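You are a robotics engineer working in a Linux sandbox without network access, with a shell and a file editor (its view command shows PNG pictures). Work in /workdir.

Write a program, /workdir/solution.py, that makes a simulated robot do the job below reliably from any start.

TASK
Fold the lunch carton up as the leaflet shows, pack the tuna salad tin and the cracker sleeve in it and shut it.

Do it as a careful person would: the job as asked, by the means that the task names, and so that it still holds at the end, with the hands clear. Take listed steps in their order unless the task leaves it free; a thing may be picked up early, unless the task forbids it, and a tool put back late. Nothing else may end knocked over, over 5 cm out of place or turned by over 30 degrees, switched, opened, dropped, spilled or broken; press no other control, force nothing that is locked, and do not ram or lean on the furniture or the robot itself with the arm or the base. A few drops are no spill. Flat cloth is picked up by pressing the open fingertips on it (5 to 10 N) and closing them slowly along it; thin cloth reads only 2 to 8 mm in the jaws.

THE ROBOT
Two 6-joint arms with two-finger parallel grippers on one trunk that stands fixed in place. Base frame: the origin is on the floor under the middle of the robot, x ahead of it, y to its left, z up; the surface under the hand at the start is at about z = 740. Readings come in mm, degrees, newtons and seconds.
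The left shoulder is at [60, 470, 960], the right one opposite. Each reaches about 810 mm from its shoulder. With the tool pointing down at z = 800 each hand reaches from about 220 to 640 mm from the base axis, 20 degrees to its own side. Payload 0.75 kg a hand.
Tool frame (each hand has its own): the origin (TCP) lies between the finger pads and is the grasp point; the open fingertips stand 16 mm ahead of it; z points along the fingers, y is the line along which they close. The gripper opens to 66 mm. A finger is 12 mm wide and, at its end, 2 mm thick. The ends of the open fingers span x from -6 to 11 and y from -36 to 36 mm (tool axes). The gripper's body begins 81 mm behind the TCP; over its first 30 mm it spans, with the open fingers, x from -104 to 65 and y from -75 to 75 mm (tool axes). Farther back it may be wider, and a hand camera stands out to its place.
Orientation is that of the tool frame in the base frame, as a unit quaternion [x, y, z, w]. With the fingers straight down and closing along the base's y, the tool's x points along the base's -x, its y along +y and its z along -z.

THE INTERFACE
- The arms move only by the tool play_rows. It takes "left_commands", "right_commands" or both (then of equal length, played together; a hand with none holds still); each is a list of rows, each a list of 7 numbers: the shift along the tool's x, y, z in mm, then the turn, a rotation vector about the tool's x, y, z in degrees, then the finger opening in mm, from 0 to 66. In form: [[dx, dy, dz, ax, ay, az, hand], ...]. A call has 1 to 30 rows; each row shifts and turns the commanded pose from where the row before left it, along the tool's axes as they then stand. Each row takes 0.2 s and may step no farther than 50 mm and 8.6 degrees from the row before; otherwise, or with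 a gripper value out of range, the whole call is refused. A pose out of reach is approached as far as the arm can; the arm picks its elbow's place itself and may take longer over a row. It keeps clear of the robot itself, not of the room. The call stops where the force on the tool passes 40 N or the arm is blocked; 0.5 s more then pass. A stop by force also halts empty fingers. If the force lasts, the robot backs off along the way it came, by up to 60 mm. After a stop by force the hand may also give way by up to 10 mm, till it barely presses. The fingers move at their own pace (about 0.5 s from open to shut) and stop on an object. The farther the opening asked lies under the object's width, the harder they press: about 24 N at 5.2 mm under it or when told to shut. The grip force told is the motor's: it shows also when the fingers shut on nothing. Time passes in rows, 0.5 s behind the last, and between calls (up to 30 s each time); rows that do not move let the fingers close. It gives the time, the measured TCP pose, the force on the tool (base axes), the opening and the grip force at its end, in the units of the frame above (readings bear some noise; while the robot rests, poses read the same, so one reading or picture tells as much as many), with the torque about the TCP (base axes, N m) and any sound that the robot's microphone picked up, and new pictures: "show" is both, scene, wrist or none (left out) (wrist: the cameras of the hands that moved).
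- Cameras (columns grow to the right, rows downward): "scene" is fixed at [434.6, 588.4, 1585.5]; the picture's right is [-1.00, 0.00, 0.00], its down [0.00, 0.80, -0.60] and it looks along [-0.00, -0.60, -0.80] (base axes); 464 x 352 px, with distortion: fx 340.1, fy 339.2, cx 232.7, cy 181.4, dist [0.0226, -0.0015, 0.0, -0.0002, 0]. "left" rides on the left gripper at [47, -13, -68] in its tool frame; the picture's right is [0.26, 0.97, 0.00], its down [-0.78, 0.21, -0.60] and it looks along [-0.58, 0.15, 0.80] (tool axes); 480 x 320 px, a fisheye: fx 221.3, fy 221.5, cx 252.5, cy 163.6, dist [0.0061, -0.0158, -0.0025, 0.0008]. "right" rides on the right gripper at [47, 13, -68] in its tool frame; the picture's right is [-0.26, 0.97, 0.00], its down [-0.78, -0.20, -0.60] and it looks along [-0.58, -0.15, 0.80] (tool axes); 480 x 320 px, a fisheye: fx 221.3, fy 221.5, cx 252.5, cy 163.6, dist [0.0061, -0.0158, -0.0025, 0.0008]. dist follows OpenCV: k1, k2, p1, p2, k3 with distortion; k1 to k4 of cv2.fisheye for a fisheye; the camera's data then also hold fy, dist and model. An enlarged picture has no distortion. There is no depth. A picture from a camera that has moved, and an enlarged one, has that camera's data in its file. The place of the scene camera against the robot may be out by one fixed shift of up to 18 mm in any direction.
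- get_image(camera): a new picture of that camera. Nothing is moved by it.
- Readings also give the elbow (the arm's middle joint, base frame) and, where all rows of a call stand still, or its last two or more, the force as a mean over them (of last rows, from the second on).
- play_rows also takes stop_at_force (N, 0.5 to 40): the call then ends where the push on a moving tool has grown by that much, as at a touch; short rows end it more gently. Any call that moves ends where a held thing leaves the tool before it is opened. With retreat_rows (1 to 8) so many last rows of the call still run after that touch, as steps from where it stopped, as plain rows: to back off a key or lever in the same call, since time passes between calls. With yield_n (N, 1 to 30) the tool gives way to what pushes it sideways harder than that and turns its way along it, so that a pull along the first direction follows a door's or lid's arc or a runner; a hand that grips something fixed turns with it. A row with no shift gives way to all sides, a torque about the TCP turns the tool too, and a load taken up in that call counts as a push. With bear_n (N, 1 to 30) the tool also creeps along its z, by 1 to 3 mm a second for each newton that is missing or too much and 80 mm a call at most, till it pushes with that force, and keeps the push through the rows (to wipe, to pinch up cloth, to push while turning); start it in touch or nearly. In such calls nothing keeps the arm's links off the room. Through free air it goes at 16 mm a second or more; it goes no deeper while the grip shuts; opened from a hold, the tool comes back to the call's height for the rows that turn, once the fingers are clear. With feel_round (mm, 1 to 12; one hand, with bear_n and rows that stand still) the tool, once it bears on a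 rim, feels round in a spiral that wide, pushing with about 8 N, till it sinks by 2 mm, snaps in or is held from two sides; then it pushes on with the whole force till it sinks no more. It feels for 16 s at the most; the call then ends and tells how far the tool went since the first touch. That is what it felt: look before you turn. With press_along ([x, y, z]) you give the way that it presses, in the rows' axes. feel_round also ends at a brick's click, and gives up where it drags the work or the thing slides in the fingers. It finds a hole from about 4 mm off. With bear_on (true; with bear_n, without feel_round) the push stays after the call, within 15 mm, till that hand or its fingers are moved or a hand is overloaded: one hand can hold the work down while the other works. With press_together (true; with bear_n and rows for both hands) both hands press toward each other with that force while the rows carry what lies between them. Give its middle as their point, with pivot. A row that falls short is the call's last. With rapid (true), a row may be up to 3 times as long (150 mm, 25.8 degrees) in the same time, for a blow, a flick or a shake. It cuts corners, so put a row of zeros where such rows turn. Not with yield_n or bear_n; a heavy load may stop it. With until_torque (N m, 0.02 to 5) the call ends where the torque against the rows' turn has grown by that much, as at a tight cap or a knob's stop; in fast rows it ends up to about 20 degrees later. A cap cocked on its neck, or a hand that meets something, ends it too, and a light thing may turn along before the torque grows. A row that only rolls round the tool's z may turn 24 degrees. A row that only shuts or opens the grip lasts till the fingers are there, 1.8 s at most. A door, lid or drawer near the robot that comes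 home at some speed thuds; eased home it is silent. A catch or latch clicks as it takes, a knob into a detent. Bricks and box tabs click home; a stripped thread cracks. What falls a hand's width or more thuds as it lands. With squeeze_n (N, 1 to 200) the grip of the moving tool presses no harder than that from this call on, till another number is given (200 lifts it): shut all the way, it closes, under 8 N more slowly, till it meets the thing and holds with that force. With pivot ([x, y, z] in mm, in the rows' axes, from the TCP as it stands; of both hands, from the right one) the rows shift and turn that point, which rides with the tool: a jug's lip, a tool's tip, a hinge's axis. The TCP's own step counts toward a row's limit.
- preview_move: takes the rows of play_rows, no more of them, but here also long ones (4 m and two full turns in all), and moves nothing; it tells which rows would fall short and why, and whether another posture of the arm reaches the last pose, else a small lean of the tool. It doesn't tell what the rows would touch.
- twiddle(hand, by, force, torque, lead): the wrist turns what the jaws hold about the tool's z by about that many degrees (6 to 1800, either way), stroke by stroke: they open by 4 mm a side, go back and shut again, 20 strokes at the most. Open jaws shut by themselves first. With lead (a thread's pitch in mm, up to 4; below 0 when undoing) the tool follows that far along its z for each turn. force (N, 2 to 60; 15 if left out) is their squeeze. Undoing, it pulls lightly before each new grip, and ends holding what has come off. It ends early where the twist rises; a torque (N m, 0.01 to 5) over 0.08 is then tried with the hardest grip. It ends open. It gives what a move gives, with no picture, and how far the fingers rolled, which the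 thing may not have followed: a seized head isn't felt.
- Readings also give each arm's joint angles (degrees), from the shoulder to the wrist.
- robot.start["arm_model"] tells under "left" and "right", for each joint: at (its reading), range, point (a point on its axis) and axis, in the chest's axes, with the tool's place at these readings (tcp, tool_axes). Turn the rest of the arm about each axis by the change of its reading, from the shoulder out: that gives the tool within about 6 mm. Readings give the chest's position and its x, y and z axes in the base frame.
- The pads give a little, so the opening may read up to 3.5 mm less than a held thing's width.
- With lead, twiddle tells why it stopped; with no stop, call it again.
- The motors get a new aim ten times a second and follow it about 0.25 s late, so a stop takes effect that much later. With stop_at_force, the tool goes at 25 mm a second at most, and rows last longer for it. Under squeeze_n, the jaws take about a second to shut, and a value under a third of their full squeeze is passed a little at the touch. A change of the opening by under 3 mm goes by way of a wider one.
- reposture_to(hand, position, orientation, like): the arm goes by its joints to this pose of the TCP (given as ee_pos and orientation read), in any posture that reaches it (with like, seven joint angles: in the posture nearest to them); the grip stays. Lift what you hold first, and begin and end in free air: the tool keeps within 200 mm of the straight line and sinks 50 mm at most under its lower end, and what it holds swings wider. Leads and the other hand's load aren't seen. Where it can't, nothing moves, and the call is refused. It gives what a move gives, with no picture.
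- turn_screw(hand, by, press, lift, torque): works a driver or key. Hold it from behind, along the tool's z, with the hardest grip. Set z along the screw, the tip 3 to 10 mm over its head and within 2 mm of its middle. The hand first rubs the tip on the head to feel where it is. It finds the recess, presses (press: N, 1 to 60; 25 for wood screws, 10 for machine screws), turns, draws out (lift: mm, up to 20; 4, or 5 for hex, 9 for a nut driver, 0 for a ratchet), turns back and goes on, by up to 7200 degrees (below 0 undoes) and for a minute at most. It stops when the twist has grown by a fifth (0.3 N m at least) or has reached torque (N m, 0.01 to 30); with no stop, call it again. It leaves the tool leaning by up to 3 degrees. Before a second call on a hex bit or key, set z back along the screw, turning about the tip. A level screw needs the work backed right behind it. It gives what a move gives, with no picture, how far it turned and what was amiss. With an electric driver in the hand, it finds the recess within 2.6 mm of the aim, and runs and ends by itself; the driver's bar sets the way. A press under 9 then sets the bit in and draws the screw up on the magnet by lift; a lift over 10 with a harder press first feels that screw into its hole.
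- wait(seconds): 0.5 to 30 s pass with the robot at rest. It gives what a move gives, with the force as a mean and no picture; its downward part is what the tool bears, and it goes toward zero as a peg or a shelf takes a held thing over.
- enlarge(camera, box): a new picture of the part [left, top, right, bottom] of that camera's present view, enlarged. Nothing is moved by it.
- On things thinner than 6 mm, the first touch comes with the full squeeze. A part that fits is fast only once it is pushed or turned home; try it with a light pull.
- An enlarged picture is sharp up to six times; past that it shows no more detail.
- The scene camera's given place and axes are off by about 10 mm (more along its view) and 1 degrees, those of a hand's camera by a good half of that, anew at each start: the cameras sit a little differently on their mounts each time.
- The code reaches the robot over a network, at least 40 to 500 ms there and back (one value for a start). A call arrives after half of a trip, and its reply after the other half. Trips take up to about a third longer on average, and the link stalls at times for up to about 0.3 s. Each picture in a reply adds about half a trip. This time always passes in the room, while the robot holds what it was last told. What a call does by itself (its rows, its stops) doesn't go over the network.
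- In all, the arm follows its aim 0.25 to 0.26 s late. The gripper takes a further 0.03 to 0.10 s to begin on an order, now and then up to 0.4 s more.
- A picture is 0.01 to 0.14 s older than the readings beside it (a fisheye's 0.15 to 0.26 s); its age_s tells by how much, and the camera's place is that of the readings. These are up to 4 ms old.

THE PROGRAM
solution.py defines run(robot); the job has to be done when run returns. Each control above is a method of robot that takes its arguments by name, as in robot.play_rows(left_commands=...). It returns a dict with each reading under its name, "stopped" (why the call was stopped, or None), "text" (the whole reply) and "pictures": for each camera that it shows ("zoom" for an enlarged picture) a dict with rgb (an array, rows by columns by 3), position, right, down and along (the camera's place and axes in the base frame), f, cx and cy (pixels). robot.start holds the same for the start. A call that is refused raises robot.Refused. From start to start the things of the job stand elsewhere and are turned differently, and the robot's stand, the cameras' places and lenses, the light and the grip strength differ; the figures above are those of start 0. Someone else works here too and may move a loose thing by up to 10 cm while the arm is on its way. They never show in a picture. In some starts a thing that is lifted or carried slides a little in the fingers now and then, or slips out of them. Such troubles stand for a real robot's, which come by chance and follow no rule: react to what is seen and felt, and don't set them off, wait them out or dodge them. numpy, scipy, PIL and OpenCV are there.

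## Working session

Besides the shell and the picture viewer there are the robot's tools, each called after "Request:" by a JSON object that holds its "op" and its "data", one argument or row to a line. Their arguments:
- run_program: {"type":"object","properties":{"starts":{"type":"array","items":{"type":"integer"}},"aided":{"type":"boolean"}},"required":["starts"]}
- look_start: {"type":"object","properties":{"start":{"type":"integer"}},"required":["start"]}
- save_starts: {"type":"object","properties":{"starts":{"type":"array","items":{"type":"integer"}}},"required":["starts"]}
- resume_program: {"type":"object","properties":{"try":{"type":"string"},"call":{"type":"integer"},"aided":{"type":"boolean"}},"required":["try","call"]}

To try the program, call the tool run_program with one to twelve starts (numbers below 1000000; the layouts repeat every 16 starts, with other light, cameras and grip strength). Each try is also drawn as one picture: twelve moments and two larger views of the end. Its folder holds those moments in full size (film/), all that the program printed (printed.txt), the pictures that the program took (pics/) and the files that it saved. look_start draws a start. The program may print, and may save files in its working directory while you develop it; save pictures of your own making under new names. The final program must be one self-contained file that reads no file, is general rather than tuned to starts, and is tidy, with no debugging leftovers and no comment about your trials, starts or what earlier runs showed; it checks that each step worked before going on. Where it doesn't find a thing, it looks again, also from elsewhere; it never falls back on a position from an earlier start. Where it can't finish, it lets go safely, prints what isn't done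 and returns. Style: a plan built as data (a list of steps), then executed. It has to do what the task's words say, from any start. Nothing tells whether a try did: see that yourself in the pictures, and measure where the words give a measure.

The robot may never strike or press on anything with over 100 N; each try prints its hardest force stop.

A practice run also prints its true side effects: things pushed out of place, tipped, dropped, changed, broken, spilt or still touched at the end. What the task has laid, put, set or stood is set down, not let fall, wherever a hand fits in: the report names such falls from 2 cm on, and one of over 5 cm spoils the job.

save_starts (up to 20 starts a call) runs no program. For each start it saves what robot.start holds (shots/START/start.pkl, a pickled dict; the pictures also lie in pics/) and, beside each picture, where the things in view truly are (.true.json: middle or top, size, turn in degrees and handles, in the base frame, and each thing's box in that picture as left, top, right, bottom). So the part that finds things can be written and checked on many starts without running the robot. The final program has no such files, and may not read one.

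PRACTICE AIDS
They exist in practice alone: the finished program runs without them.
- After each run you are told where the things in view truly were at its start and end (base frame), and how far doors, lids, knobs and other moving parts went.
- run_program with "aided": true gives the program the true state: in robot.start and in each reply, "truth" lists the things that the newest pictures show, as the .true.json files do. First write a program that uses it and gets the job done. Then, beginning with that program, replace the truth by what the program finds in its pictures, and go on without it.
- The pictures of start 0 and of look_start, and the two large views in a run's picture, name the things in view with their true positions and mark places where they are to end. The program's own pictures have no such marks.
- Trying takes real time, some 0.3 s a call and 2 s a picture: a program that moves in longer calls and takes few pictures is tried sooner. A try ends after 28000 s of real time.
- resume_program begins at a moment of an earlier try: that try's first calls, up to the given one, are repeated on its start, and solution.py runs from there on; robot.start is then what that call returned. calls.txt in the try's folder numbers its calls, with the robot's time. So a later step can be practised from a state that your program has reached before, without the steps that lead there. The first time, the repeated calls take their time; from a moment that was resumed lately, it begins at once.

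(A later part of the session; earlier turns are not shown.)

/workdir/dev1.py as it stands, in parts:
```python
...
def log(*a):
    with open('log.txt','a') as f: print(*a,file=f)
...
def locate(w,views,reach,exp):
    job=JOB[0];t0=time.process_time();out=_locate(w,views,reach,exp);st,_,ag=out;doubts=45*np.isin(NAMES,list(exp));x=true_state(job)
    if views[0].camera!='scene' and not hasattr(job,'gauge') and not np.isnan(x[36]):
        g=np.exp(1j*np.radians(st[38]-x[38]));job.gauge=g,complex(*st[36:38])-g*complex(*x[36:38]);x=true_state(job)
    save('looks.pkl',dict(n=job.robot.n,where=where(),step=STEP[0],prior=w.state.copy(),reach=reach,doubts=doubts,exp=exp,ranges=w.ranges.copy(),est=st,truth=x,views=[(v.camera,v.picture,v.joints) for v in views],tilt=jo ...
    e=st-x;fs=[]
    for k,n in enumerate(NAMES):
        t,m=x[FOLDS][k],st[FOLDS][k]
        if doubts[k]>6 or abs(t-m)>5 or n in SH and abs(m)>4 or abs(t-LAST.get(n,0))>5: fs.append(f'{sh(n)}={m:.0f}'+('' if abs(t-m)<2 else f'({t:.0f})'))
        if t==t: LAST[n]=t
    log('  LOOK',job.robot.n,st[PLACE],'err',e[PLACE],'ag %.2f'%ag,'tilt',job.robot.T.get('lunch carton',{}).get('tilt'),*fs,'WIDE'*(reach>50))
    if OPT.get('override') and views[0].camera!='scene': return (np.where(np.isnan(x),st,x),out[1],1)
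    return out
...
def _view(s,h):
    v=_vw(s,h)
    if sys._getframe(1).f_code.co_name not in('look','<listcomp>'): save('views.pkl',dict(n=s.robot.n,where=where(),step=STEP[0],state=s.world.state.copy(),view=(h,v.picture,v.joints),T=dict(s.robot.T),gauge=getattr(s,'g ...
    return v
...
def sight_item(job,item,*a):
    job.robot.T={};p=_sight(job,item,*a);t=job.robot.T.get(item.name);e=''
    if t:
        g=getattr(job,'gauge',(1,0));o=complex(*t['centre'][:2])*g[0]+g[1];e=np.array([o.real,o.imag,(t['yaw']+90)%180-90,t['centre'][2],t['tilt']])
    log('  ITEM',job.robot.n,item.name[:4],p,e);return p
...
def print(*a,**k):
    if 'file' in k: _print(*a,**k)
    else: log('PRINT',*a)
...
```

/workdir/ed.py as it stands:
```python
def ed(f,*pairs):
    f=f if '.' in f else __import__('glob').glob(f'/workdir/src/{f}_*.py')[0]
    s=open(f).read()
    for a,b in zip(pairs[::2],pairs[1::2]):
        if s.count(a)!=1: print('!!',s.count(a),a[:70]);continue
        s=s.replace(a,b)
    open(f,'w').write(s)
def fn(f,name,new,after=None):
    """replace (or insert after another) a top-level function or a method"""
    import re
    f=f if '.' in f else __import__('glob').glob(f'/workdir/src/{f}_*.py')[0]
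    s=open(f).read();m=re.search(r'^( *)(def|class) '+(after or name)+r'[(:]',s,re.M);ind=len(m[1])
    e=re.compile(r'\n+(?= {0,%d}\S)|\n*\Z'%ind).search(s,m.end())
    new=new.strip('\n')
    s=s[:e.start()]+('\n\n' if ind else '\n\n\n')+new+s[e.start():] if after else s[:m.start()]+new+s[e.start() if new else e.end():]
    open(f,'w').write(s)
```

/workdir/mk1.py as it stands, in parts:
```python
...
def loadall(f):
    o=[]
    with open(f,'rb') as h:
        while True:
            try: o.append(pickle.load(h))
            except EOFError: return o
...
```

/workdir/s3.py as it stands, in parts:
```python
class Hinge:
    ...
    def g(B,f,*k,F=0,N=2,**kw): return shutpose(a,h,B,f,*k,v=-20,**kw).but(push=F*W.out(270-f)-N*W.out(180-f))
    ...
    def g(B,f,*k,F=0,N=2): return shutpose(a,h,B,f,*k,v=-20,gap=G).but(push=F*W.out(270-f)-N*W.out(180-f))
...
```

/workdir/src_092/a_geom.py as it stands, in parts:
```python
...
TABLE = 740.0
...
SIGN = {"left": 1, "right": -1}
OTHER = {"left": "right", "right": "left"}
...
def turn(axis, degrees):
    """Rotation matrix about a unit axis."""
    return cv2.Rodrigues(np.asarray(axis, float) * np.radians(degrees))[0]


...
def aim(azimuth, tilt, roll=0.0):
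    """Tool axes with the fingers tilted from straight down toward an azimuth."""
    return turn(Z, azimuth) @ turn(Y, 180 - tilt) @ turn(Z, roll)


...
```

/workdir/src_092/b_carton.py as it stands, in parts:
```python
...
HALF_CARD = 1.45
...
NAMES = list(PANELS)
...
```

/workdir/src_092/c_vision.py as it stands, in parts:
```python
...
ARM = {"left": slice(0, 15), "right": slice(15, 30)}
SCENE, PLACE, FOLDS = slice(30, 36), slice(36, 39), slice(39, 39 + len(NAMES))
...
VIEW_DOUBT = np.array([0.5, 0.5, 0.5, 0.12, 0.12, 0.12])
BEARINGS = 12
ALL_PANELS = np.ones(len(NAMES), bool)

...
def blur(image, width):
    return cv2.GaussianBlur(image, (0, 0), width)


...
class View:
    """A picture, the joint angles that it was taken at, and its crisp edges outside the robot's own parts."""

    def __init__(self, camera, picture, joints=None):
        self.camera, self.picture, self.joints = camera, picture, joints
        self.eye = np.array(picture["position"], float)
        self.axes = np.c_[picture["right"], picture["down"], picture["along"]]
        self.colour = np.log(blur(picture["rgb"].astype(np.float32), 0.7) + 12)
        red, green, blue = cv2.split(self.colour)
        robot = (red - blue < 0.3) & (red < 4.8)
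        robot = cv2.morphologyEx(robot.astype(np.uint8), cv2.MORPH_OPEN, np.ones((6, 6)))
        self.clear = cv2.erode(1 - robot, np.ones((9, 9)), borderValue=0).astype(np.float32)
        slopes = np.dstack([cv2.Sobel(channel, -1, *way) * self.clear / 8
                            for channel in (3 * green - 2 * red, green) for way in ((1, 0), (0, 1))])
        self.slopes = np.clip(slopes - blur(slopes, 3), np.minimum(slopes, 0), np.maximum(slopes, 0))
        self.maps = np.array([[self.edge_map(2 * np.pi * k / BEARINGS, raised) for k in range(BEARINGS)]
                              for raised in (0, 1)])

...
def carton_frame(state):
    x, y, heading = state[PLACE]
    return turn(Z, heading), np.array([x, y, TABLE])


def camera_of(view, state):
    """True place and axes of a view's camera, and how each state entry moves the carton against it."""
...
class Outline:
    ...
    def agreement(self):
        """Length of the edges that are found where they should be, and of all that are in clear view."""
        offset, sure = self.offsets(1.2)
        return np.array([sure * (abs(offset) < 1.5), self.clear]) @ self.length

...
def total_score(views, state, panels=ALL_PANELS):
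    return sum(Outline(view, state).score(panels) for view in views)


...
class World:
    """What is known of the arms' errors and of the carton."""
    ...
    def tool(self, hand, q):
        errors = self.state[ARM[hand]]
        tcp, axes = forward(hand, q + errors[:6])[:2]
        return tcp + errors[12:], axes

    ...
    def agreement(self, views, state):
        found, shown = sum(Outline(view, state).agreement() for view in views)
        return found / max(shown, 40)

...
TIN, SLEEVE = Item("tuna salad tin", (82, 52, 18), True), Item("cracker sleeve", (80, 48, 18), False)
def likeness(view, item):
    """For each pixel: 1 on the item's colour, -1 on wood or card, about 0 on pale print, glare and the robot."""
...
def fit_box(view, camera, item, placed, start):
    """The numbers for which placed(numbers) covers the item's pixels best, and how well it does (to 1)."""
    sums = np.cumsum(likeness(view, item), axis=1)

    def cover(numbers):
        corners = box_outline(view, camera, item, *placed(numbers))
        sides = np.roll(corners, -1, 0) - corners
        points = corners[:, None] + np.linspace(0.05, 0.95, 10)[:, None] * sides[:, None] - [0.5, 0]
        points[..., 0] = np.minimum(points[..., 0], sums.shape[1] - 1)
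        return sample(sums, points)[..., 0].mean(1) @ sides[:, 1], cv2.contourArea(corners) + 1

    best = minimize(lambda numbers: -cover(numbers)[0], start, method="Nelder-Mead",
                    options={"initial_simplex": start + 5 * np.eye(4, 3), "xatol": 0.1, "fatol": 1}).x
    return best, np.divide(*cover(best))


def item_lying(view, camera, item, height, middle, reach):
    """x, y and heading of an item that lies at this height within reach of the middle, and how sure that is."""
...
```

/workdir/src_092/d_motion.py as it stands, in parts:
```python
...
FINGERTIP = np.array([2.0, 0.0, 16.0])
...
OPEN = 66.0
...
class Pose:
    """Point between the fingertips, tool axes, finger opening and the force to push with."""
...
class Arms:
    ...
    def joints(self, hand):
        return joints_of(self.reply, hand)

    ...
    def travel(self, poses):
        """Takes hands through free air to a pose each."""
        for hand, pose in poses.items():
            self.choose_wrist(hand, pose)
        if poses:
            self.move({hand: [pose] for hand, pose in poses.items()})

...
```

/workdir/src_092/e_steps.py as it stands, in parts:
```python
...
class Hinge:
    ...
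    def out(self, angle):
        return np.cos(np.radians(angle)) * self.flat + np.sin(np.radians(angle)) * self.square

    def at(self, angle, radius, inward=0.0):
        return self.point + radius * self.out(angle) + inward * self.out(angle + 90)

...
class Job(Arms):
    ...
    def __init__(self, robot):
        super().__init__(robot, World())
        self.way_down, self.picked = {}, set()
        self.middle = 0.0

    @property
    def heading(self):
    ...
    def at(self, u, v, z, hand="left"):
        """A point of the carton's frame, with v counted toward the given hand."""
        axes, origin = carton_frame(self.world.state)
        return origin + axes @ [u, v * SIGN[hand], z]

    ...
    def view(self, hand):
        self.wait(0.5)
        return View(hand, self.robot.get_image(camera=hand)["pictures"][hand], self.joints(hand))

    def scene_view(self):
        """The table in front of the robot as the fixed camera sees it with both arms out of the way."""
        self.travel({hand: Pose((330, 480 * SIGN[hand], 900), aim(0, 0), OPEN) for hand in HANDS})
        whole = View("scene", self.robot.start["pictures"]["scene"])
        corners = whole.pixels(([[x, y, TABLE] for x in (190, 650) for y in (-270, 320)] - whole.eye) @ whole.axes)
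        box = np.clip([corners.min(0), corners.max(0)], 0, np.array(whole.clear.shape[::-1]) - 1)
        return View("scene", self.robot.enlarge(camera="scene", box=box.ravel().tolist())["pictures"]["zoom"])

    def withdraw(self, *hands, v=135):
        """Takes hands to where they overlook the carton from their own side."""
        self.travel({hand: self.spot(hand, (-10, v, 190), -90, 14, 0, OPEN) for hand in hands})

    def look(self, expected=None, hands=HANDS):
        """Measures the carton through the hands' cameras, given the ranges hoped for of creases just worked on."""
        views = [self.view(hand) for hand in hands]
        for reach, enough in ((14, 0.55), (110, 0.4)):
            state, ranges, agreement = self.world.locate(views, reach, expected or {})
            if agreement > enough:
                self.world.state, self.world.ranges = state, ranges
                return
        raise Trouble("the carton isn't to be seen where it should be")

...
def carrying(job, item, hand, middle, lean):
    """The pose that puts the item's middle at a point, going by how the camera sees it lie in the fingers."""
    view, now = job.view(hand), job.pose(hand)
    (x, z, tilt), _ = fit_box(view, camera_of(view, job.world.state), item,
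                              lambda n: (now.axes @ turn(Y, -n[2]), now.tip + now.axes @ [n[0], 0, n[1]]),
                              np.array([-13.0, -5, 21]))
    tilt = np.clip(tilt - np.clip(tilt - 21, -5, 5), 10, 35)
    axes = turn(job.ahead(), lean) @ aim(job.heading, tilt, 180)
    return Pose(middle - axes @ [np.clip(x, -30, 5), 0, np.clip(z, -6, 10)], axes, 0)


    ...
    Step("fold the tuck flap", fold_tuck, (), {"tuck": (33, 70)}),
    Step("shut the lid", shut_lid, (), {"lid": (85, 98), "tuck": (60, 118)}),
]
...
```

```bash
cd /workdir && awk '$1>=428 && $1<=462' runs/093_start11/moves.txt | cut -c1-140; grep -A14 "STEP pack the tuna" runs/093_start11/log.txt | cut -c1-150; echo; grep -A12 "STEP pack the crac" runs/093_start2/log.txt | cut -c1-150; cat off.py; cat t23.py; cat ev.py
```

```text
428 pack_item:14 l at [ -6.8 -29.9 101.4] miss [-1.8  0.1 -1.6] F [-4.8  9.1 -0.7] g 51.3 
431 pack_item:16 l at [  4.1 -32.4  81.2] miss [ 3.8 -0.4  5.7] F [ 3.1 -6.4  1.8] g 51.3 
435 pack_item:18 l at [  2.3 -31.5  25.9] miss [1.9 0.5 3.4] F [-1.8  2.9  5.3] g 51.3 
439 pack_item:20 l at [  4.8 -36.7  24.7] miss [ 4.4 -4.7 14.2] F [-5.3  9.6 17.6] g 51.3 
440 pack_item:22 l at [  5.5 -36.7  25. ] miss [ 5.2 -4.7 14.5] F [ 0.7 -0.6  0.2] g 56.2 
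446 back_off:11 l at [ -1.5 -29.9  21.9] miss [-0.7  0.4 -0.4] F [ 0.9 -0.5 -2.4] g 64.2 
450 back_off:11 r at [ -11.3 -260.3  192.1] miss [-0.  -0.1  0.1] F [ 3.4  2.4 -1.3] g 66.1 
451 back_off:12 r at [ -11.1 -278.   268.3] miss [ 0.3 -0.6 -1.5] F [-0.5  0.1 -3.2] g 66.1 
452 travel:5 l at [ -8.7 132.8 189.6] miss [ 1.3 -2.2 -0.4] F [ 5.6 -5.3 -0.8] g 64.2 
452 travel:5 r at [ -11.  -135.2  188.3] miss [-1.  -0.2 -1.7] F [-5.  -5.3 -1.4] g 66.1 
453 travel:5 l at [ -8.9 133.  189.9] miss [ 1.1 -2.  -0.1] F [ 4.6 -4.8 -0.9] g 64.2 
453 travel:5 r at [ -10.9 -135.   188.4] miss [-0.9 -0.  -1.6] F [-4.5 -5.5 -0.5] g 66.1 
458 travel:5 r at [  -8.5 -260.1  189.9] miss [ 1.5 -0.1 -0.1] F [ 5.6  2.6 -0.3] g 66.1 
459 travel:5 l at [-25.9  -0.1 126.2] miss [-0.9 -0.1  1.2] F [-1.9  9.7 -0.3] g 64.2 
462 travel:5 l at [-11.  133.8 189.3] miss [-1.  -1.2 -0.7] F [ 3.3 -5.6 -0.2] g 64.2 
462 travel:5 r at [ -10.2 -135.8  188.8] miss [-0.2 -0.8 -1.2] F [-4.9 -4.2 -1.3] g 66.1 
STEP pack the tuna salad tin 407 852.7
  ITEM 410 tuna None [413.4 343.5  69.  749.    0. ]
  ITEM 413 tuna [410.9 342.8  69.3] [413.4 343.5  69.  749.    0. ]
  ITEM 417 tuna [410.6 341.9  70.1] [413.4 343.5  69.  749.    0. ]
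  LOOK 426 [354.4  16.7   0. ] err [ 0.9 -0.1 -0. ] ag 0.74 tilt 0 F=87(nan) B=84(nan) lbe=90 
   TEXT 441 pack_item:23 ["left hand OOR: row 1 (row 1: the arm would meet the robot's body; short by 4.0 mm and 0.0 degrees)"]
PRINT Trying to pack the tuna salad tin: out of reach
   TEXT 447 back_off:12 ["left hand OOR: row 1 (row 1: the arm would meet the robot's body; short by 11.0 mm and 0.0 degrees)"]
  LOOK 457 [331.7  13.7   6.3] err [ 0.5  0.7 -0.4] ag 0.70 tilt 0 F=90(nan) B=83(nan) 
  ITEM 461 tuna [333.8 -16.4  -0.1] [333.1 -15.2   0.  752.    0. ]
  LOOK 466 [331.3  14.2   6.3] err [ 0.1  1.1 -0.4] ag 0.68 tilt 0 F=89(nan) B=83(nan) 
STEP pack the cracker sleeve 466 935.6
  ITEM 469 crac [ 333.2 -299.7   62.2] [ 333.  -299.2   63.   749.     0. ]
  ITEM 473 crac [ 334.1 -299.3   63.1] [ 333.  -299.2   63.   749.     0. ]
  LOOK 487 [330.2  13.7   6.3] err [-1.   0.6 -0.4] ag 0.54 tilt 0 F=88(nan) B=83(nan) 

STEP pack the cracker sleeve 447 785.6
  ITEM 450 crac [ 445.4 -318.9   86.5] [ 443.9 -319.5   87.   749.     0. ]
  ITEM 454 crac [ 444.6 -318.8   85.5] [ 443.9 -319.5   87.   749.     0. ]
  LOOK 464 [354.2  23.3   1.2] err [-0.8  1.2  0.1] ag 0.70 tilt 0 F=86(nan) B=83(nan) 
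  ITEM 482 crac None [356.2  49.    1.  752.    0. ]
PRINT Trying to pack the cracker sleeve: the cracker sleeve isn't to be seen in the tray
  LOOK 494 [353.   25.8   0.4] err [-0.8  0.7  0.3] ag 0.73 tilt 0 F=89(nan) B=84(nan) 
  ITEM 498 crac [357.1  47.4   2.3] [356.2  49.    1.  752.    0. ]
  LOOK 503 [353.   25.8   0.3] err [-0.8  0.7  0.2] ag 0.73 tilt 0 F=89(nan) B=83(nan) 
STEP fold the right lid wing 503 852.2
  LOOK 509 [352.8  24.6   0.6] err [-1.3 -0.4 -0. ] ag 0.72 tilt 0 F=88 B=83 
  LOOK 530 [352.9  24.3   0.3] err [-1.1 -0.5  0.1] ag 0.70 tilt 0 F=88 B=85 rw=96(92) 
STEP fold the left lid wing 530 904.1
"""offline job from a checkpoint"""
import sys,mk1,glob
exec(compile(mk1.source(),'sol','exec'))
np.set_printoptions(precision=0,suppress=True,linewidth=200)
def job_from(run,word):
    c=[c for c in mk1.loadall(glob.glob(f'runs/{run}*/ckpt.pkl')[0]) if word in c['step']][0]
    job=Job.__new__(Job);job.world=World();job.world.state=c.pop('state');job.__dict__.update(c);job.goal={h:Pose(*g) for h,g in c['goal'].items()}
    def play(tracks,**k):
        for h,t in tracks.items():
            if job.show: print(h,'astray',np.array([np.linalg.norm(rotvec(job.world.tool(h,q)[1].T@p.axes)) for q,p in t])[::job.show],'\n  j4',np.array([q[3] for q,p in t])[::job.show],'\n  j5',np.array([q[4] for q,p in t])[::job.show])
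            for s in t: job.row(h,*s)
    job.play=play;job.show=0
    return job
from off import *
ims=[]
for r in sys.argv[1:]:
  for v in mk1.loadall(glob.glob(f'runs/{r}*/views.pkl')[0]):
    if 'pack' not in v['step'] or 'sight' not in v['where']: continue
    view=View(*v['view']);st=v['state'];cam=camera_of(view,st);ax,o=carton_frame(st)
    if np.linalg.norm(cam[0][:2]-o[:2])>90: continue
    item=TIN if 'tin' in v['step'] else SLEEVE
    p,s=item_lying(view,cam,item,TABLE+2.9,o,50);print(r,v['n'],item.name,p,round(s,2))
    im=v['view'][1]['rgb'].copy();cv2.polylines(im,[box_outline(view,cam,item,turn(Z,p[2]),[*p[:2],752]).astype(np.int32)],1,(255,0,0))
    ims.append(np.hstack([im,np.repeat((likeness(view,item)*127+128).astype(np.uint8)[...,None],3,2)]))
cv2.imwrite('v/m.png',np.vstack(ims[:2])[...,::-1])
"""ev.py [P=val..]: sequential offline replay of World.locate on saved looks (+ the same check on the look before the step)"""
import os
os.environ['OMP_NUM_THREADS']=os.environ['OPENBLAS_NUM_THREADS']='1'
import sys,mk1,glob,time
PRM=dict(a.split('=') for a in sys.argv[1:] if '=' in a)
def P(k,d): return float(PRM.get(k,d))
exec(mk1.source())
cv2.setNumThreads(1)
from multiprocessing import Pool
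SH={'front':'F','back':'B','lid':'L','tuck':'T'}
def sh(n): return SH.get(n) or ''.join(w[0] for w in n.split())
LO=[dict(l,run=f[5:8]+'_'+f.split('start')[1].split('/')[0]) for f in sorted(glob.glob('runs/*/looks.pkl')) if int(f[5:8])>=P('r',75) for l in mk1.loadall(f) if l['views'][0][0]!='scene']
RUNS=sorted({l['run'] for l in LO if l['run'] not in('077_0','078_4','078_9')});RUNS=PRM['runs'].split(',') if 'runs' in PRM else RUNS
def expect(l):
    s=l['step'];h='left' if 'left' in s else 'right';lo=(l['doubts']>20).any()
    if 'latch' in s and 'carry' in l['where']: return {h+' outer':(89,91),h+' top':(88,96),h+' inner':(84,92),h+' front ear':(88,90),h+' back ear':(88,90)}
    if not lo: return {}
    if 'front wall' in s: return {'front':(16,45)} if 'raise_front' in l['where'] else {'front':(81,94),'left front ear':(-16,-4),'right front ear':(-16,-4)}
    if 'back wall' in s: return {'back':(70,95),'left back ear':(-16,-4),'right back ear':(-16,-4)}
    if 'front ear' in s: return {h+' front ear':(75,112)}
    if 'back ear' in s: return {h+' back ear':(52,92)}
    if 'side wall' in s: return {h+' outer':(25,55)}
    if 'inner wall' in s: return {h+' outer':(82,96),h+' top':(68,92),h+' inner':(85,115)}
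    if 'wing' in s: return {h+' wing':(86,102)}
    if 'tuck' in s: return {'tuck':(35,65)}
    return {'lid':(84,98),'tuck':(80,100)}
def do(l,V,fr,e):
    j=Job.__new__(Job);j.world=w=World();w.state=l['prior'].copy();w.state[FOLDS],w.ranges=fr[0],fr[1].copy();j.view=lambda h:V[HANDS.index(h)];ag=[]
    def loc(*a): r=World.locate(w,*a);ag.append(r[2]);return (*r[:2],r[2]+.1)
    w.locate=loc
    for n in list(e):
        if np.ptp(e[n])<11 and 'latch' in l['step']: w.ranges[NAMES.index(n)]=e[n];w.state[FOLDS][NAMES.index(n)]=np.mean(e.pop(n))
    try: j.look(**e)
    except Trouble: pass
    return w.state,ag,w.ranges
def one(r):
    out=[];fr=None;prev=None
    for i,l in enumerate(LO):
        if l['run']!=r: continue
        V=[View(*v) for v in l['views']];t=time.process_time();e=expect(l)
        if fr is None: fr=l['prior'][FOLDS],l['prior'][FOLDS][:,None]+World().ranges*np.where(l['prior'][FOLDS]>20,3,1)[:,None]
        if not e and abs(fr[0]).max()<5: prev=i,V;continue
        if e and prev and not any(k in expect(LO[prev[0]]) for k in e) and 'latch' not in l['step']: out.append((prev[0],'*',e,*do(LO[prev[0]],prev[1],fr,e)[:2],0));t=time.process_time()
        st,ag,rg=do(l,V,fr,e);out.append((i,'',e,st,ag,time.process_time()-t));prev=i,V
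        tr=l['truth'][FOLDS];b=abs(st[FOLDS]-tr)>25;rg[b]=tr[b,None]+[-7,7];fr=np.where(b,tr,st[FOLDS]),rg
    return out
if __name__=='__main__':
    with Pool() as p: R=sum(p.map(one,sorted(RUNS,key=lambda r:-sum(l['run']==r for l in LO)),1),[])
    __import__('pickle').dump({(LO[i]['run'],LO[i]['n'],m):st for i,m,e,st,ag,t in R},open('ev.pkl','wb'))
    E={};G={};PL=[];LOW=[]
    for i,m,e,st,ag,t in R:
        l=LO[i];tag=f"{l['run'][1:]}:{l['n']}{m}"
        if ag[0]<=.5: LOW.append(tag+' '+'/'.join('%.2f'%a for a in ag))
        if ag[-1]<=.4: continue
        PL.append(abs(st[PLACE]-l['truth'][PLACE]))
        for k,n in enumerate(NAMES):
            a,b=st[FOLDS][k],l['truth'][FOLDS][k]
            if 'inner' in n: a,b=a+st[FOLDS][k-1],b+l['truth'][FOLDS][k-1]
            if b==b and 'top' not in n: (E if n in e else G).setdefault(n.replace('left ','').replace('right ',''),[]).append((a-b,f"{tag} {sh(n)}={a:.0f}({b:.0f})"))
    for D in E,G:
        for n,e in D.items():
            bad=[x[1] for x in e if abs(x[0])>(20 if n[-3:] in('ear','ner') else 7)]
            print('LF'[D is G],n,len(e),'%.1f/%.0f'%(*np.percentile([abs(x[0]) for x in e],[50,95]),),'bad',len(bad),*bad[:int(P('k',5))],end='\n' if P('k',5) else '; ')
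    print('low',*LOW);print('place',np.nanpercentile(PL,[50,99],axis=0).round(1).tolist(),'time',np.mean([r[-1] for r in R]).round(1))
```

```bash
cd /workdir && sed -n '438,448p' runs/093_start11/calls.txt | cut -c1-260; for r in runs/092_* runs/093_*; do grep -E "pack_item:(16|20)" $r/moves.txt | awk -v r=$r '{printf "%s | ", $0} END {print r}' | sed -E 's/pack_item://g; s/ +/ /g; s/[0-9]+ (16|20) [lr] //g; s/g [0-9.]+ //g; s/runs.//' | cut -c1-330 | sed -E 's/\.[0-9]?//g'; done; cat > t25.py <<'E'
from off import *
for r in sys.argv[1:]:
  for v in mk1.loadall(glob.glob(f'runs/{r}/views.pkl')[0]):
    if 'carrying' not in v['where']: continue
    view=View(*v['view']);w=World();w.state=v['state'];cam=camera_of(view,w.state);h=v['view'][0]
    tcp,ax=w.tool(h,view.joints);tip=tcp+ax@FINGERTIP;item=TIN if 'tin' in v['step'] else SLEEVE
    p,s=fit_box(view,cam,item,lambda n:(ax@turn(Y,-n[2]),tip+ax@[n[0],0,n[1]]),np.array([-13.,-5,21]))
    t=v['T'].get(item.name);print(r,item.name[:4],p,round(s,2),t and t['tilt'],'offs',w.state[ARM[h]][:6].round(1).tolist(),end=' | ')
  print()
E
python3 t25.py $(ls runs | grep -E "^09[23]")
```

```text
438 900.0 s play_rows
439 901.6 s play_rows
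440 904.0 s play_rows
441 905.1 s play_rows
442 906.1 s reposture_to
443 907.1 s reposture_to
444 908.1 s reposture_to
445 909.2 s reposture_to
446 910.2 s play_rows
447 911.3 s play_rows
448 912.3 s reposture_to
at [ 14 -28 80] miss [ 1 1 -3] F [ 4 -8 -4] | at [ 14 -29 19] miss [0 0 0] F [-2 4 1] | at [14 23 91] miss [-0 -2 0] F [ -5 -11 0] | at [15 27 27] miss [0 1 2 ] F [-0 1 1] | 092_start10
at [ 12 -29 78] miss [-3 0 -3] F [ 4 -9 -3] | at [ 17 -29 18] miss [2 0 0] F [-3 6 4] | at [17 23 89] miss [ 1 -2 -1] F [ -3 -10 -0] | at [17 25 26] miss [ 1 -0 -0] F [0 1 1] | 092_start3
at [ 17 -29 79] miss [-0 0 -3] F [ 4 -8 -2] | at [ 18 -26 18] miss [0 3 0] F [-5 8 7] | at [16 24 94 ] miss [ 2 -1 0] F [ -5 -11 0] | at [12 27 29] miss [-1 1 0] F [0 1 2] | 092_start6
at [ 18 -30 78] miss [ 0 -0 -4] F [ 5 -8 -3] | at [ 18 -28 17] miss [ 0 1 -0] F [-3 6 5] | at [15 23 92] miss [ 0 -2 0] F [ -4 -11 0 ] | at [14 25 28] miss [ 0 -0 1] F [-0 0 1] | 093_start0
at [ 4 -32 81] miss [ 3 -0 5] F [ 3 -6 1] | at [ 4 -36 24] miss [ 4 -4 14] F [-5 9 17] | at [12 25 87] miss [-1 -0 -0] F [-6 -9 0] | at [15 25 24] miss [ 1 -0 0] F [1 2 0] | 093_start11
at [ 14 -28 80] miss [-0 1 -3 ] F [ 3 -9 -3] | at [ 15 -27 18] miss [ 1 2 -0] F [-0 1 3 ] | at [18 23 92] miss [ 3 -2 2 ] F [ -5 -11 0] | at [15 26 27] miss [0 0 2 ] F [0 0 2] | 093_start13
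at [ 13 -28 79] miss [-0 1 -4] F [ 5 -7 -4] | at [ 13 -27 17] miss [ 0 2 -1] F [-1 0 2] | at [17 24 93] miss [ 2 -1 1] F [ -3 -10 -0] | at [14 24 25] miss [-0 -1 -0] F [-4 -9 1] | 093_start14
at [ 15 -28 78] miss [ 0 1 -4] F [ 4 -9 -3] | at [ 15 -28 17] miss [ 0 1 -1] F [-0 0 3] | at [16 24 92] miss [ 1 -1 -0] F [ -5 -10 -0] | at [15 27 30] miss [0 1 2 ] F [1 2 1] | 093_start15
at [ 17 -27 80] miss [ 0 1 -4] F [ 3 -8 -3] | at [ 17 -26 18] miss [ 0 2 -1] F [-0 1 2 ] | at [17 23 90] miss [ 1 -2 0] F [ -6 -12 -0] | at [17 26 25] miss [1 0 0] F [0 2 1] | 093_start2
at [ 15 -29 78] miss [-1 0 -4] F [ 4 -8 -3] | at [ 18 -28 18 ] miss [ 1 1 -0] F [-3 8 1] | at [15 27 94] miss [0 1 1] F [ -5 -11 -0] | at [14 24 28 ] miss [-0 -1 0] F [-0 -2 2] | 093_start4
at [ 16 -27 82] miss [-0 1 -3] F [ 4 -8 -3] | at [ 17 -29 21] miss [ 0 -0 1 ] F [-1 4 2] | at [18 23 92] miss [ 2 -2 0] F [ -4 -12 0] | at [16 25 29] miss [ 1 -0 2 ] F [0 1 2] | 093_start8
at [ 15 -28 82] miss [ 0 1 -3] F [ 4 -8 -3] | at [ 15 -28 23] miss [0 1 2] F [1 0 4] | at [15 22 91] miss [ 1 -3 0] F [ -4 -11 -0] | at [14 25 27 ] miss [ 0 -0 1] F [-0 0 1] | 093_start9
092_start10 tuna [-12.  -3.  22.] 0.68 0 offs [-0.5, -0.0, -0.1, 0.6, -2.1, 2.7] | 092_start10 crac [-13.  -5.  17.] 0.58 1 offs [-0.4, -0.2, -0.1, 0.9, -0.1, -1.5] | 
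092_start3 tuna [-14.  -6.  22.] 0.65 0 offs [0.5, 0.0, 0.0, -0.6, 0.2, 0.1] | 092_start3 crac [-15.  -4.  19.] 0.61 1 offs [0.1, -0.1, 0.1, -0.4, -1.4, -1.2] | 
092_start6 tuna [-15.  -8.  25.] 0.63 0 offs [0.4, 0.1, -0.1, -1.9, -1.7, 0.0] | 092_start6 crac [-13.  -1.  14.] 0.63 5 offs [0.4, 0.1, -0.4, -1.9, 0.1, 1.5] | 
093_start0 tuna [-16.  -6.  20.] 0.66 0 offs [0.2, -0.3, -0.2, -1.6, 1.5, 1.3] | 093_start0 crac [-13.  -3.  20.] 0.55 0 offs [0.2, -0.2, -0.1, -0.5, 1.8, -1.7] | 
093_start11 tuna [  36. -132.   55.] 0.08 3 offs [0.2, -0.1, 0.4, -0.4, -0.1, 0.0] | 093_start11 crac [-12.  -6.  25.] 0.69 0 offs [-0.0, -0.2, -0.0, 0.1, 0.9, -3.7] | 
093_start13 tuna [-12.  -4.  20.] 0.69 1 offs [1.6, -0.4, 0.3, -4.7, 1.9, -1.3] | 093_start13 crac [-13.  -4.  20.] 0.55 1 offs [-0.2, 0.0, -0.2, 1.3, -0.3, 3.4] | 
093_start14 tuna [-12.  -4.  19.] 0.7 1 offs [0.2, -0.2, -0.2, -1.1, -0.7, -3.1] | 093_start14 crac [-14.  -3.  19.] 0.51 1 offs [-0.6, 0.0, -0.1, 1.3, 0.1, 0.5] | 
093_start15 tuna [-13.  -4.  19.] 0.69 1 offs [0.7, 0.2, -0.1, -2.5, 3.0, 1.8] | 093_start15 crac [-14.  -2.  20.] 0.66 0 offs [0.4, 0.1, -0.1, -1.2, 2.3, 3.9] | 
093_start2 tuna [-16.  -4.  22.] 0.67 1 offs [-0.7, -0.1, 0.0, 1.3, -1.7, 1.9] | 093_start2 crac [-14.  -6.  22.] 0.64 0 offs [-0.3, -0.0, -0.0, 0.6, 1.4, -2.7] | 
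093_start4 tuna [-15.  -5.  23.] 0.67 0 offs [0.6, 0.1, -0.1, -1.1, 1.1, 3.1] | 093_start4 crac [-14.  -2.  15.] 0.61 4 offs [0.6, -0.2, 0.4, -1.1, -1.0, 3.9] | 
093_start8 tuna [-16.  -3.  21.] 0.71 1 offs [-0.5, 0.1, 0.4, 2.3, 0.3, 0.4] | 093_start8 crac [-14.  -3.  18.] 0.6 0 offs [-0.8, -0.3, -0.2, 2.7, 1.5, -1.5] | 
093_start9 tuna [-14.  -3.  19.] 0.7 4 offs [0.8, -0.2, 0.1, -1.0, 1.0, 2.3] | 093_start9 crac [-12.  -4.  22.] 0.57 0 offs [-0.5, -0.0, -0.6, 3.5, -1.1, -0.9] | 
```

```bash
cd /workdir && cat > t26.py <<'E'
from off import *
ims=[]
for a in sys.argv[1:]:
  r,n=a.split(':')
  for v in mk1.loadall(glob.glob(f'runs/{r}/views.pkl')[0]):
    if v['n']!=int(n): continue
    view=View(*v['view']);item=TIN if 'tin' in v['step'] else SLEEVE
    ims.append(np.vstack([v['view'][1]['rgb'],np.repeat((likeness(view,item)*127+128).astype(np.uint8)[...,None],3,2)]))
cv2.imwrite('v/m.png',cv2.resize(np.hstack(ims)[...,::-1],None,fx=.8,fy=.8,interpolation=cv2.INTER_AREA))
E
python3 t26.py 093_start11:410 093_start11:430 093_start2:482; cat t24.py
```

```text
from off import *
import off
old=off.likeness
def new(view, item):
    red, green, blue = cv2.split(view.colour)
    wood = (view.clear > 0) & (red - blue > 0.3)
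    yellow, ruddy, light = (channel - np.median(channel[wood]) for channel in (green - blue, red - green, green))
    orange = np.minimum(yellow - 0.17 + 0.5 * np.clip(light + ruddy - 0.15, 0, 0.45), light + 0.9)
    own = np.clip((blue - red - 0.3 if item.blue else orange) / 0.08, -1, 1)
    pale = np.clip(np.minimum(light - 0.2, -2 * ruddy - 0.05) / 0.08, -1, 0.2)
    like = np.maximum(own, pale)
    return np.where(like > 0, like, like * view.clear)
res={}
for f in sorted(glob.glob('runs/0[789]*/views.pkl')):
  for v in mk1.loadall(f):
    if 'sight' not in v['where']: continue
    view=View(*v['view']);st=v['state'];cam=camera_of(view,st);ax,o=carton_frame(st);g=v['gauge']
    tray=np.linalg.norm(cam[0][:2]-o[:2])<90 and 'pack' in v['step']
    for item in (TIN,SLEEVE):
        t=v['T'].get(item.name);c=complex(*t['centre'][:2])*g[0]+g[1] if t else 9999
        near=cam[0][2]<900 and not tray
        mid,reach=(o,50) if tray else (cam[0][:2],60) if near else ((400,290*SIGN[view.camera]),230)
        there=abs(c-complex(*mid[:2]))<reach+20
        for k,fn in (('old',old),('new',new)):
            off.likeness=fn;p,s=item_lying(view,cam,item,TABLE+2.9*tray,mid,reach)
            res.setdefault((item.name[:4],'tray' if tray else 'near' if near else 'far',there,k),[]).append((s,abs(complex(*p[:2])-c)))
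for k in sorted(res):
    a=np.array(res[k]);print(*k,len(a),np.sort(a[:,0]*100)[:5] if k[2] else np.sort(a[:,0]*100)[-4:],np.round(a[:,1].max(),1) if k[2] else '')
```

View /workdir/v/m.png

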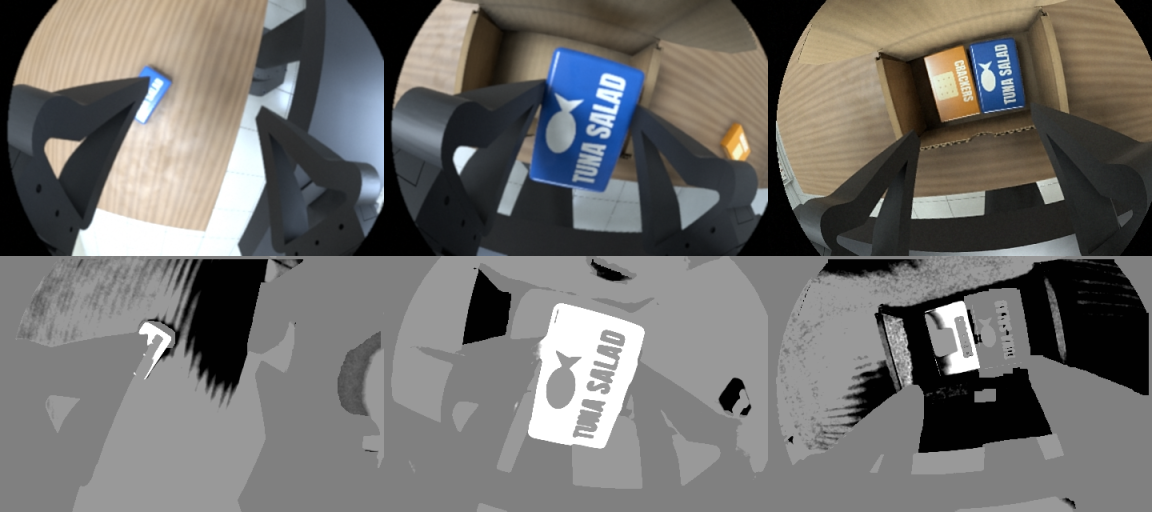

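```bash
cd /workdir && cat > t27.py <<'E'
from off import *
import pickle
np.set_printoptions(precision=2)
R=[]
for s in range(16):
    st=pickle.load(open(f'shots/{s}/start.pkl','rb'))
    for c in ('left','right','scene'):
        rgb=blur(st['pictures'][c]['rgb'].astype(np.float32),1.5);br=rgb.mean(2)
        dark=rgb[(br>15)&(br<70)];g=np.median(dark/dark.mean(1,keepdims=True),0)
        def wood(im):
            l=np.log(im+12);w=l[...,0]-l[...,2];m=(w>np.percentile(w,70));return np.median(w[m]),np.median((l[...,1]-l[...,2])[m])
        R.append((c=='scene',np.log(g[0]/g[2]),np.log(g[1]/g[2]),*wood(rgb),*wood(rgb/g),len(dark)/1000))
R=np.array(R)
for k in (0,1):
    r=R[R[:,0]==k,1:];print('mean',r.mean(0),'\nstd ',r.std(0),'\nmin ',r.min(0),'\nmax ',r.max(0))
print(R[33,1:])
E
python3 t27.py; nproc
```

```text
mean [ 0.15  0.1   0.45  0.26  0.31  0.18 36.19] 
std  [0.08 0.05 0.05 0.03 0.04 0.02 3.28] 
min  [-0.14 -0.06  0.24  0.16  0.21  0.12 30.44] 
max  [ 0.26  0.17  0.55  0.32  0.38  0.21 43.97]
mean [ 0.08  0.04  0.48  0.27  0.41  0.23 36.49] 
std  [ 0.09  0.05  0.06  0.03  0.05  0.03 10.89] 
min  [-0.06 -0.03  0.38  0.22  0.28  0.16 13.29] 
max  [ 0.31  0.13  0.62  0.32  0.47  0.27 53.51]
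[-0.14 -0.06  0.24  0.16  0.36  0.21 38.13]
2
```

```bash
cd /workdir && cat > t28.py <<'E'
from off import *
k=FOLDS.start+NAMES.index('tuck');kl=k-1
for f in sorted(glob.glob('runs/09[23]*/looks.pkl')):
    l=mk1.loadall(f)[-1];V=[View(*v) for v in l['views']];st=l['est'].copy();sc=[]
    for t in (-20,0,15,30,45,55,65,75,85,95,110):
        st[k]=t;sc.append(total_score(V,st))
    st[k]=88;sl=[]
    for t in (70,78,82,85,88,91,94,97):
        st[kl]=t;sl.append(total_score(V,st))
    print(f[5:16],l['est'][kl-2:k+1],np.array(sc)-sc[8],np.array(sl)-max(sl))
E
python3 t28.py
```

```text
092_start10 [91. 91. 92. 89.] [-17. -21. -19. -16.  -2.   9.  10.   8.   0.  -0.   0.] [-59. -40. -33. -24.  -6.  -4.   0.  -2.]
092_start3/ [89. 92. 91. 78.] [-19. -17. -19. -20.  -1.   5.   6.   2.   0.   0.   0.] [-73. -49. -51. -34. -12.  -9.   0.  -3.]
092_start6/ [90. 92. 91. 60.] [-24. -20. -22. -19.   0.   4.   3.   1.   0.  -0.  -0.] [-76. -53. -50. -32. -12.  -8.   0.  -4.]
093_start0/ [91. 91. 92. 89.] [-14. -17. -16. -18.   2.   8.   2.  11.   0.  -0.  -0.] [-78. -52. -48. -39. -27.  -8.  -3.   0.]
093_start11 [91. 91. 92. 54.] [-13. -13. -12. -13.   4.  18.   5.  11.   0.   0.   0.] [-65. -49. -39. -29. -15. -11.  -2.   0.]
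093_start13 [90. 91. 92. 81.] [-17. -19. -18. -19.  -0.  10.   2.  16.   0.   0.  -0.] [-81. -38. -35. -32. -18.  -1.   0.  -0.]
093_start14 [91. 91. 92. 89.] [-18. -18. -19. -16.   3.   7.  -4.  13.   0.   0.   0.] [-76. -48. -45. -40. -17. -10.  -4.   0.]
093_start15 [89. 92. 89. 77.] [-19. -22. -18. -21.  -4.  -5.  -4.  21.   0.   1.   0.] [-80. -50. -45. -26. -18.  -7.   0.  -3.]
093_start2/ [90. 92. 91. 89.] [-17. -13. -16. -15.   1.   9.   9.  19.   0.   0.   0.] [-81. -55. -41. -33.  -9.  -2.  -0.   0.]
093_start4/ [89. 92. 90. 87.] [-23. -20. -23. -22.  -6.   9.   2.   4.   0.  -0.  -0.] [-71. -48. -47. -25. -18. -11.   0.  -3.]
093_start8/ [89. 91. 90. 87.] [-21. -21. -21. -20.   1.   3.  -0.  23.   0.   0.  -0.] [-81. -33. -32. -27. -16. -11.   0.  -1.]
093_start9/ [90. 91. 92. 83.] [-19. -15. -19. -17.  -1.   4.   6.   5.   0.   0.   0.] [-84. -56. -43. -37. -14.  -4.  -1.   0.]
```

```bash
cd /workdir && python3 - <<'E'
from ed import *
fn('c','x','''
def white_balance(rgb):
    """Gains that take a camera's colour cast out, going by the wood and card that fill much of its picture."""
    rgb = blur(rgb.astype(np.float32), 1.5)
    warmth = (rgb[..., 0] + 12) / (rgb[..., 2] + 12)
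    wood = np.median(rgb[warmth > np.percentile(warmth, 70)], axis=0)
    return WOOD_TINT * wood.mean() / wood
''',after='blur')
ed('c','BEARINGS = 12\n','WOOD_TINT = np.float32([1.24, 1.01, 0.75])\nBEARINGS = 12\n',
 'def __init__(self, camera, picture, joints=None):','def __init__(self, camera, picture, joints=None, gains=1):',
 'blur(picture["rgb"].astype(np.float32), 0.7) + 12','blur(picture["rgb"].astype(np.float32), 0.7) * gains + 12',
 '''    best = minimize(lambda numbers: -cover(numbers)[0], start, method="Nelder-Mead",''','''    best = minimize(lambda numbers: np.dot([-1, 0.15], cover(numbers)), start, method="Nelder-Mead",''')
ed('e','''        self.middle = 0.0
''','''        self.middle = 0.0
        self.gains = {camera: white_balance(picture["rgb"]) for camera, picture in robot.start["pictures"].items()}
''',
'["pictures"][hand], self.joints(hand))','["pictures"][hand], self.joints(hand), self.gains[hand])',
'''        return View("scene", self.robot.enlarge(camera="scene", box=box.ravel().tolist())["pictures"]["zoom"])''',
'''        picture = self.robot.enlarge(camera="scene", box=box.ravel().tolist())["pictures"]["zoom"]
        return View("scene", picture, gains=self.gains["scene"])''',
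'((14, 0.55), (110, 0.4))','((14, 0.55), (110, 0.33))',
'"tuck": (60, 118)','"tuck": (40, 136)',
'''    (x, z, tilt), _ = fit_box(view, camera_of(view, job.world.state), item,
                              lambda n: (now.axes @ turn(Y, -n[2]), now.tip + now.axes @ [n[0], 0, n[1]]),
                              np.array([-13.0, -5, 21]))
    tilt = np.clip(tilt - np.clip(tilt - 21, -5, 5), 10, 35)
''','''    as_gripped = np.array([-13.0, -5, 21])
    seen, sure = fit_box(view, camera_of(view, job.world.state), item,
                         lambda n: (now.axes @ turn(Y, -n[2]), now.tip + now.axes @ [n[0], 0, n[1]]), as_gripped)
    x, z, tilt = seen if sure > 0.3 else as_gripped
    tilt = np.clip(tilt - np.clip(tilt - 21, -5, 5), 10, 26)
''')
fn('e','in_tray','''
def in_tray(job, item, first):
    """Looks into the tray from above, with one hand and then the other; tells whether the item lies in it."""
    for hand in (first, OTHER[first]):
        job.withdraw(OTHER[hand], v=260)
        job.travel({hand: Pose(job.at(-25, 0, 125), aim(job.heading, 21, 180), OPEN)})
        place = sight_item(job, item, hand, TABLE + 2 * HALF_CARD, job.at(0, 0, 0), 50)
        if place is not None and np.linalg.norm(place[:2] - job.at(0, 0, 0)[:2]) < 60:
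            return True
    return False
''')
ed('dev1.py',"views=[(v.camera,v.picture,v.joints) for v in views]","views=[(v.camera,v.picture,v.joints,job.gains[v.camera]) for v in views]","view=(h,v.picture,v.joints)","view=(h,v.picture,v.joints,s.gains[h])")
E
cat > t29.py <<'E'
from off import *
import pickle,re
res={}
for f in sorted(glob.glob('runs/09[2-9]*/views.pkl')):
  s=int(re.search(r'start(\d+)',f)[1])
  G={c:white_balance(p['rgb']) for c,p in pickle.load(open(f'shots/{s}/start.pkl','rb'))['pictures'].items()} if s<16 else None
  for v in mk1.loadall(f):
    if 'sight' not in v['where'] and 'carrying' not in v['where']: continue
    for k in (0,1):
      view=View(*v['view'][:3],(G[v['view'][0]] if G else v['view'][3]) if k else 1);st=v['state'];cam=camera_of(view,st);ax,o=carton_frame(st);g=v['gauge']
      if 'carrying' in v['where']:
        w=World();w.state=st;tcp,ax=w.tool(view.camera,view.joints);tip=tcp+ax@FINGERTIP;item=TIN if 'tin' in v['step'] else SLEEVE
        p,su=fit_box(view,cam,item,lambda n:(ax@turn(Y,-n[2]),tip+ax@[n[0],0,n[1]]),np.array([-13.,-5,21]));res.setdefault((item.name[:4],'hand',True,k),[]).append((su,abs(p-[-13,-5,21]).max()));continue
      tray=np.linalg.norm(cam[0][:2]-o[:2])<90 and 'pack' in v['step']
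      for item in (TIN,SLEEVE):
        t=v['T'].get(item.name);c=complex(*t['centre'][:2])*g[0]+g[1] if t else 9999
        near=cam[0][2]<900 and not tray
        mid,reach=(o,50) if tray else (cam[0][:2],60) if near else ((400,290*SIGN[view.camera]),230)
        there=abs(c-complex(*mid[:2]))<reach+20
        p,su=item_lying(view,cam,item,TABLE+2.9*tray,mid,reach)
        res.setdefault((item.name[:4],'tray' if tray else 'near' if near else 'far',there,k),[]).append((su,abs(complex(*p[:2])-c)))
for k in sorted(res):
    a=np.array(res[k]);print(*k,len(a),np.sort(a[:,0]*100)[:5] if k[2] else np.sort(a[:,0]*100)[-3:],np.round(a[:,1].max(),1) if k[2] else '',end='\n' if k[3] else '  |  ')
E
time python3 t29.py
cat > ev2.py <<'E'
import os
os.environ['OMP_NUM_THREADS']=os.environ['OPENBLAS_NUM_THREADS']='1'
from off import *
import pickle,re
from multiprocessing import Pool
cv2.setNumThreads(1)
def one(f):
    s=int(re.search(r'start(\d+)',f)[1]);out=[]
    G={c:white_balance(p['rgb']) for c,p in pickle.load(open(f'shots/{s}/start.pkl','rb'))['pictures'].items()} if s<16 else None
    for l in mk1.loadall(f)[::2]:
        V=[View(*v[:3],G[v[0]] if G else v[3]) for v in l['views']];w=World();w.state=l['prior'].copy();w.ranges=l['ranges'].copy()
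        st,_,ag=w.locate(V,14 if V[0].camera!='scene' else 130,l['exp']);V0=[View(*v[:3]) for v in l['views']]
        out.append((ag,w.agreement(V0,l['est']),np.nanmax(abs(st-l['truth'])[PLACE]),np.nanmax(abs(l['est']-l['truth'])[PLACE]),abs(st-l['est'])[FOLDS][1:4].max()))
    return f,np.array(out)
np.set_printoptions(precision=2)
with Pool() as p:
    for f,o in p.map(one,sorted(sum((glob.glob(f'runs/{r}/looks.pkl') for r in sys.argv[1:]),[])),1): print(f[5:16],'scene',o[0,:4],'min ag',o[1:,:2].min(0),'max err',np.nanmax(o[1:,2:],0))
E
time python3 ev2.py '093*' 2>&1 | grep -v -i warn
```

```text
crac far False 0 34 [16. 17. 18.]   |  crac far False 1 34 [17. 20. 21.] 
crac far True 0 29 [23. 30. 37. 40. 42.] 15.8  |  crac far True 1 29 [23. 30. 37. 40. 42.] 15.9
crac hand True 0 12 [52. 55. 56. 58. 59.] 7.0  |  crac hand True 1 12 [55. 57. 57. 58. 60.] 6.6
crac near False 0 12 [3. 4. 4.]   |  crac near False 1 12 [3. 4. 4.] 
crac near True 0 13 [73. 75. 75. 78. 78.] 1.8  |  crac near True 1 13 [74. 74. 75. 77. 77.] 1.8
crac tray False 0 13 [7. 7. 8.]   |  crac tray False 1 13 [6. 7. 7.] 
crac tray True 0 13 [40. 43. 46. 46. 47.] 12.4  |  crac tray True 1 13 [35. 39. 46. 46. 48.] 12.8
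tuna far False 0 29 [ 51.  81. 250.]   |  tuna far False 1 29 [40. 46. 59.] 
tuna far True 0 34 [11. 14. 15. 27. 28.] 217.4  |  tuna far True 1 34 [12. 22. 23. 25. 29.] 17.1
tuna hand True 0 12 [69. 69. 69. 69. 70.] 5.3  |  tuna hand True 1 12 [67. 68. 69. 70. 71.] 6.6
tuna near False 0 13 [ 26.  35. 303.]   |  tuna near False 1 13 [ 10.  26. 154.] 
tuna near True 0 12 [47. 55. 55. 56. 57.] 3.8  |  tuna near True 1 12 [46. 47. 54. 55. 55.] 4.1
tuna tray True 0 26 [63. 64. 65. 66. 66.] 3.3  |  tuna tray True 1 26 [63. 64. 65. 65. 67.] 3.6
093_start0/ scene [0.5  0.51 9.62 9.62] min ag [0.6 0.6] max err [3.58 3.53 1.34]
093_start11 scene [ 0.61  0.61 16.09 16.09] min ag [0.48 0.46] max err [4.06 4.3  1.57]
093_start13 scene [ 0.17  0.17 15.56 15.56] min ag [0.55 0.54] max err [1.72 2.82 1.39]
093_start14 scene [0.32 0.32 7.68 7.68] min ag [0.6 0.6] max err [2.91 2.97 0.88]
093_start15 scene [ 0.3   0.3  20.72 20.72] min ag [0.45 0.44] max err [1.72 1.66 1.21]
093_start2/ scene [ 0.39  0.38 11.82 11.9 ] min ag [0.55 0.57] max err [1.81 1.9  1.65]
093_start4/ scene [ 0.35  0.36 22.39 22.36] min ag [0.53 0.52] max err [1.76 1.78 0.65]
093_start8/ scene [ 0.44  0.44 16.33 16.34] min ag [0.51 0.52] max err [1.46 1.44 0.74]
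093_start9/ scene [0.95 0.95 9.97 9.97] min ag [0.54 0.54] max err [2.73 2.91 0.47]
real	0m37.075s
user	0m37.298s
sys	0m1.932s

real	2m29.358s
user	4m35.346s
sys	0m1.193s
```

```bash
cd /workdir && sed -e 's/for k in (0,1):/for k in (1,):/' -e "s/^        res.setdefault((item.name\[:4\],'tray'.*/        if su>.3 and abs(complex(*p[:2])-c)>30: print(f[5:16],v['n'],item.name,p,round(su,2),c);im=v['view'][1]['rgb'].copy();cv2.polylines(im,[box_outline(view,cam,item,turn(Z,p[2]),[*p[:2],752]).astype(np.int32)],1,(255,0,0));ims.append(np.vstack([im,np.repeat((likeness(view,item)*127+128).astype(np.uint8)[...,None],3,2)]))/" -e 's/^res={}/res={};ims=[]/' t29.py | head -n -2 > t30.py; echo "cv2.imwrite('v/m.png',cv2.resize(np.hstack(ims[:4])[...,::-1],None,fx=.6,fy=.6,interpolation=cv2.INTER_AREA))" >> t30.py; python3 t30.py
```

```text
092_start3/ 89 tuna salad tin [ 636. -615.  -63.] 0.4 (415+351j)
092_start3/ 463 tuna salad tin [ 659. -605.  -70.] 0.59 (358.3032849255794-16.43364875868011j)
093_start13 92 tuna salad tin [ 723. -651.  -50.] 0.46 (366+323j)
093_start13 454 tuna salad tin [ 712. -654.   -8.] 0.35 (354.31681507811845-11.46628079135554j)
093_start9/ 462 tuna salad tin [ -241. -3435.   831.] 1.54 (357.8914341423512-8.814490769428605j)
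```

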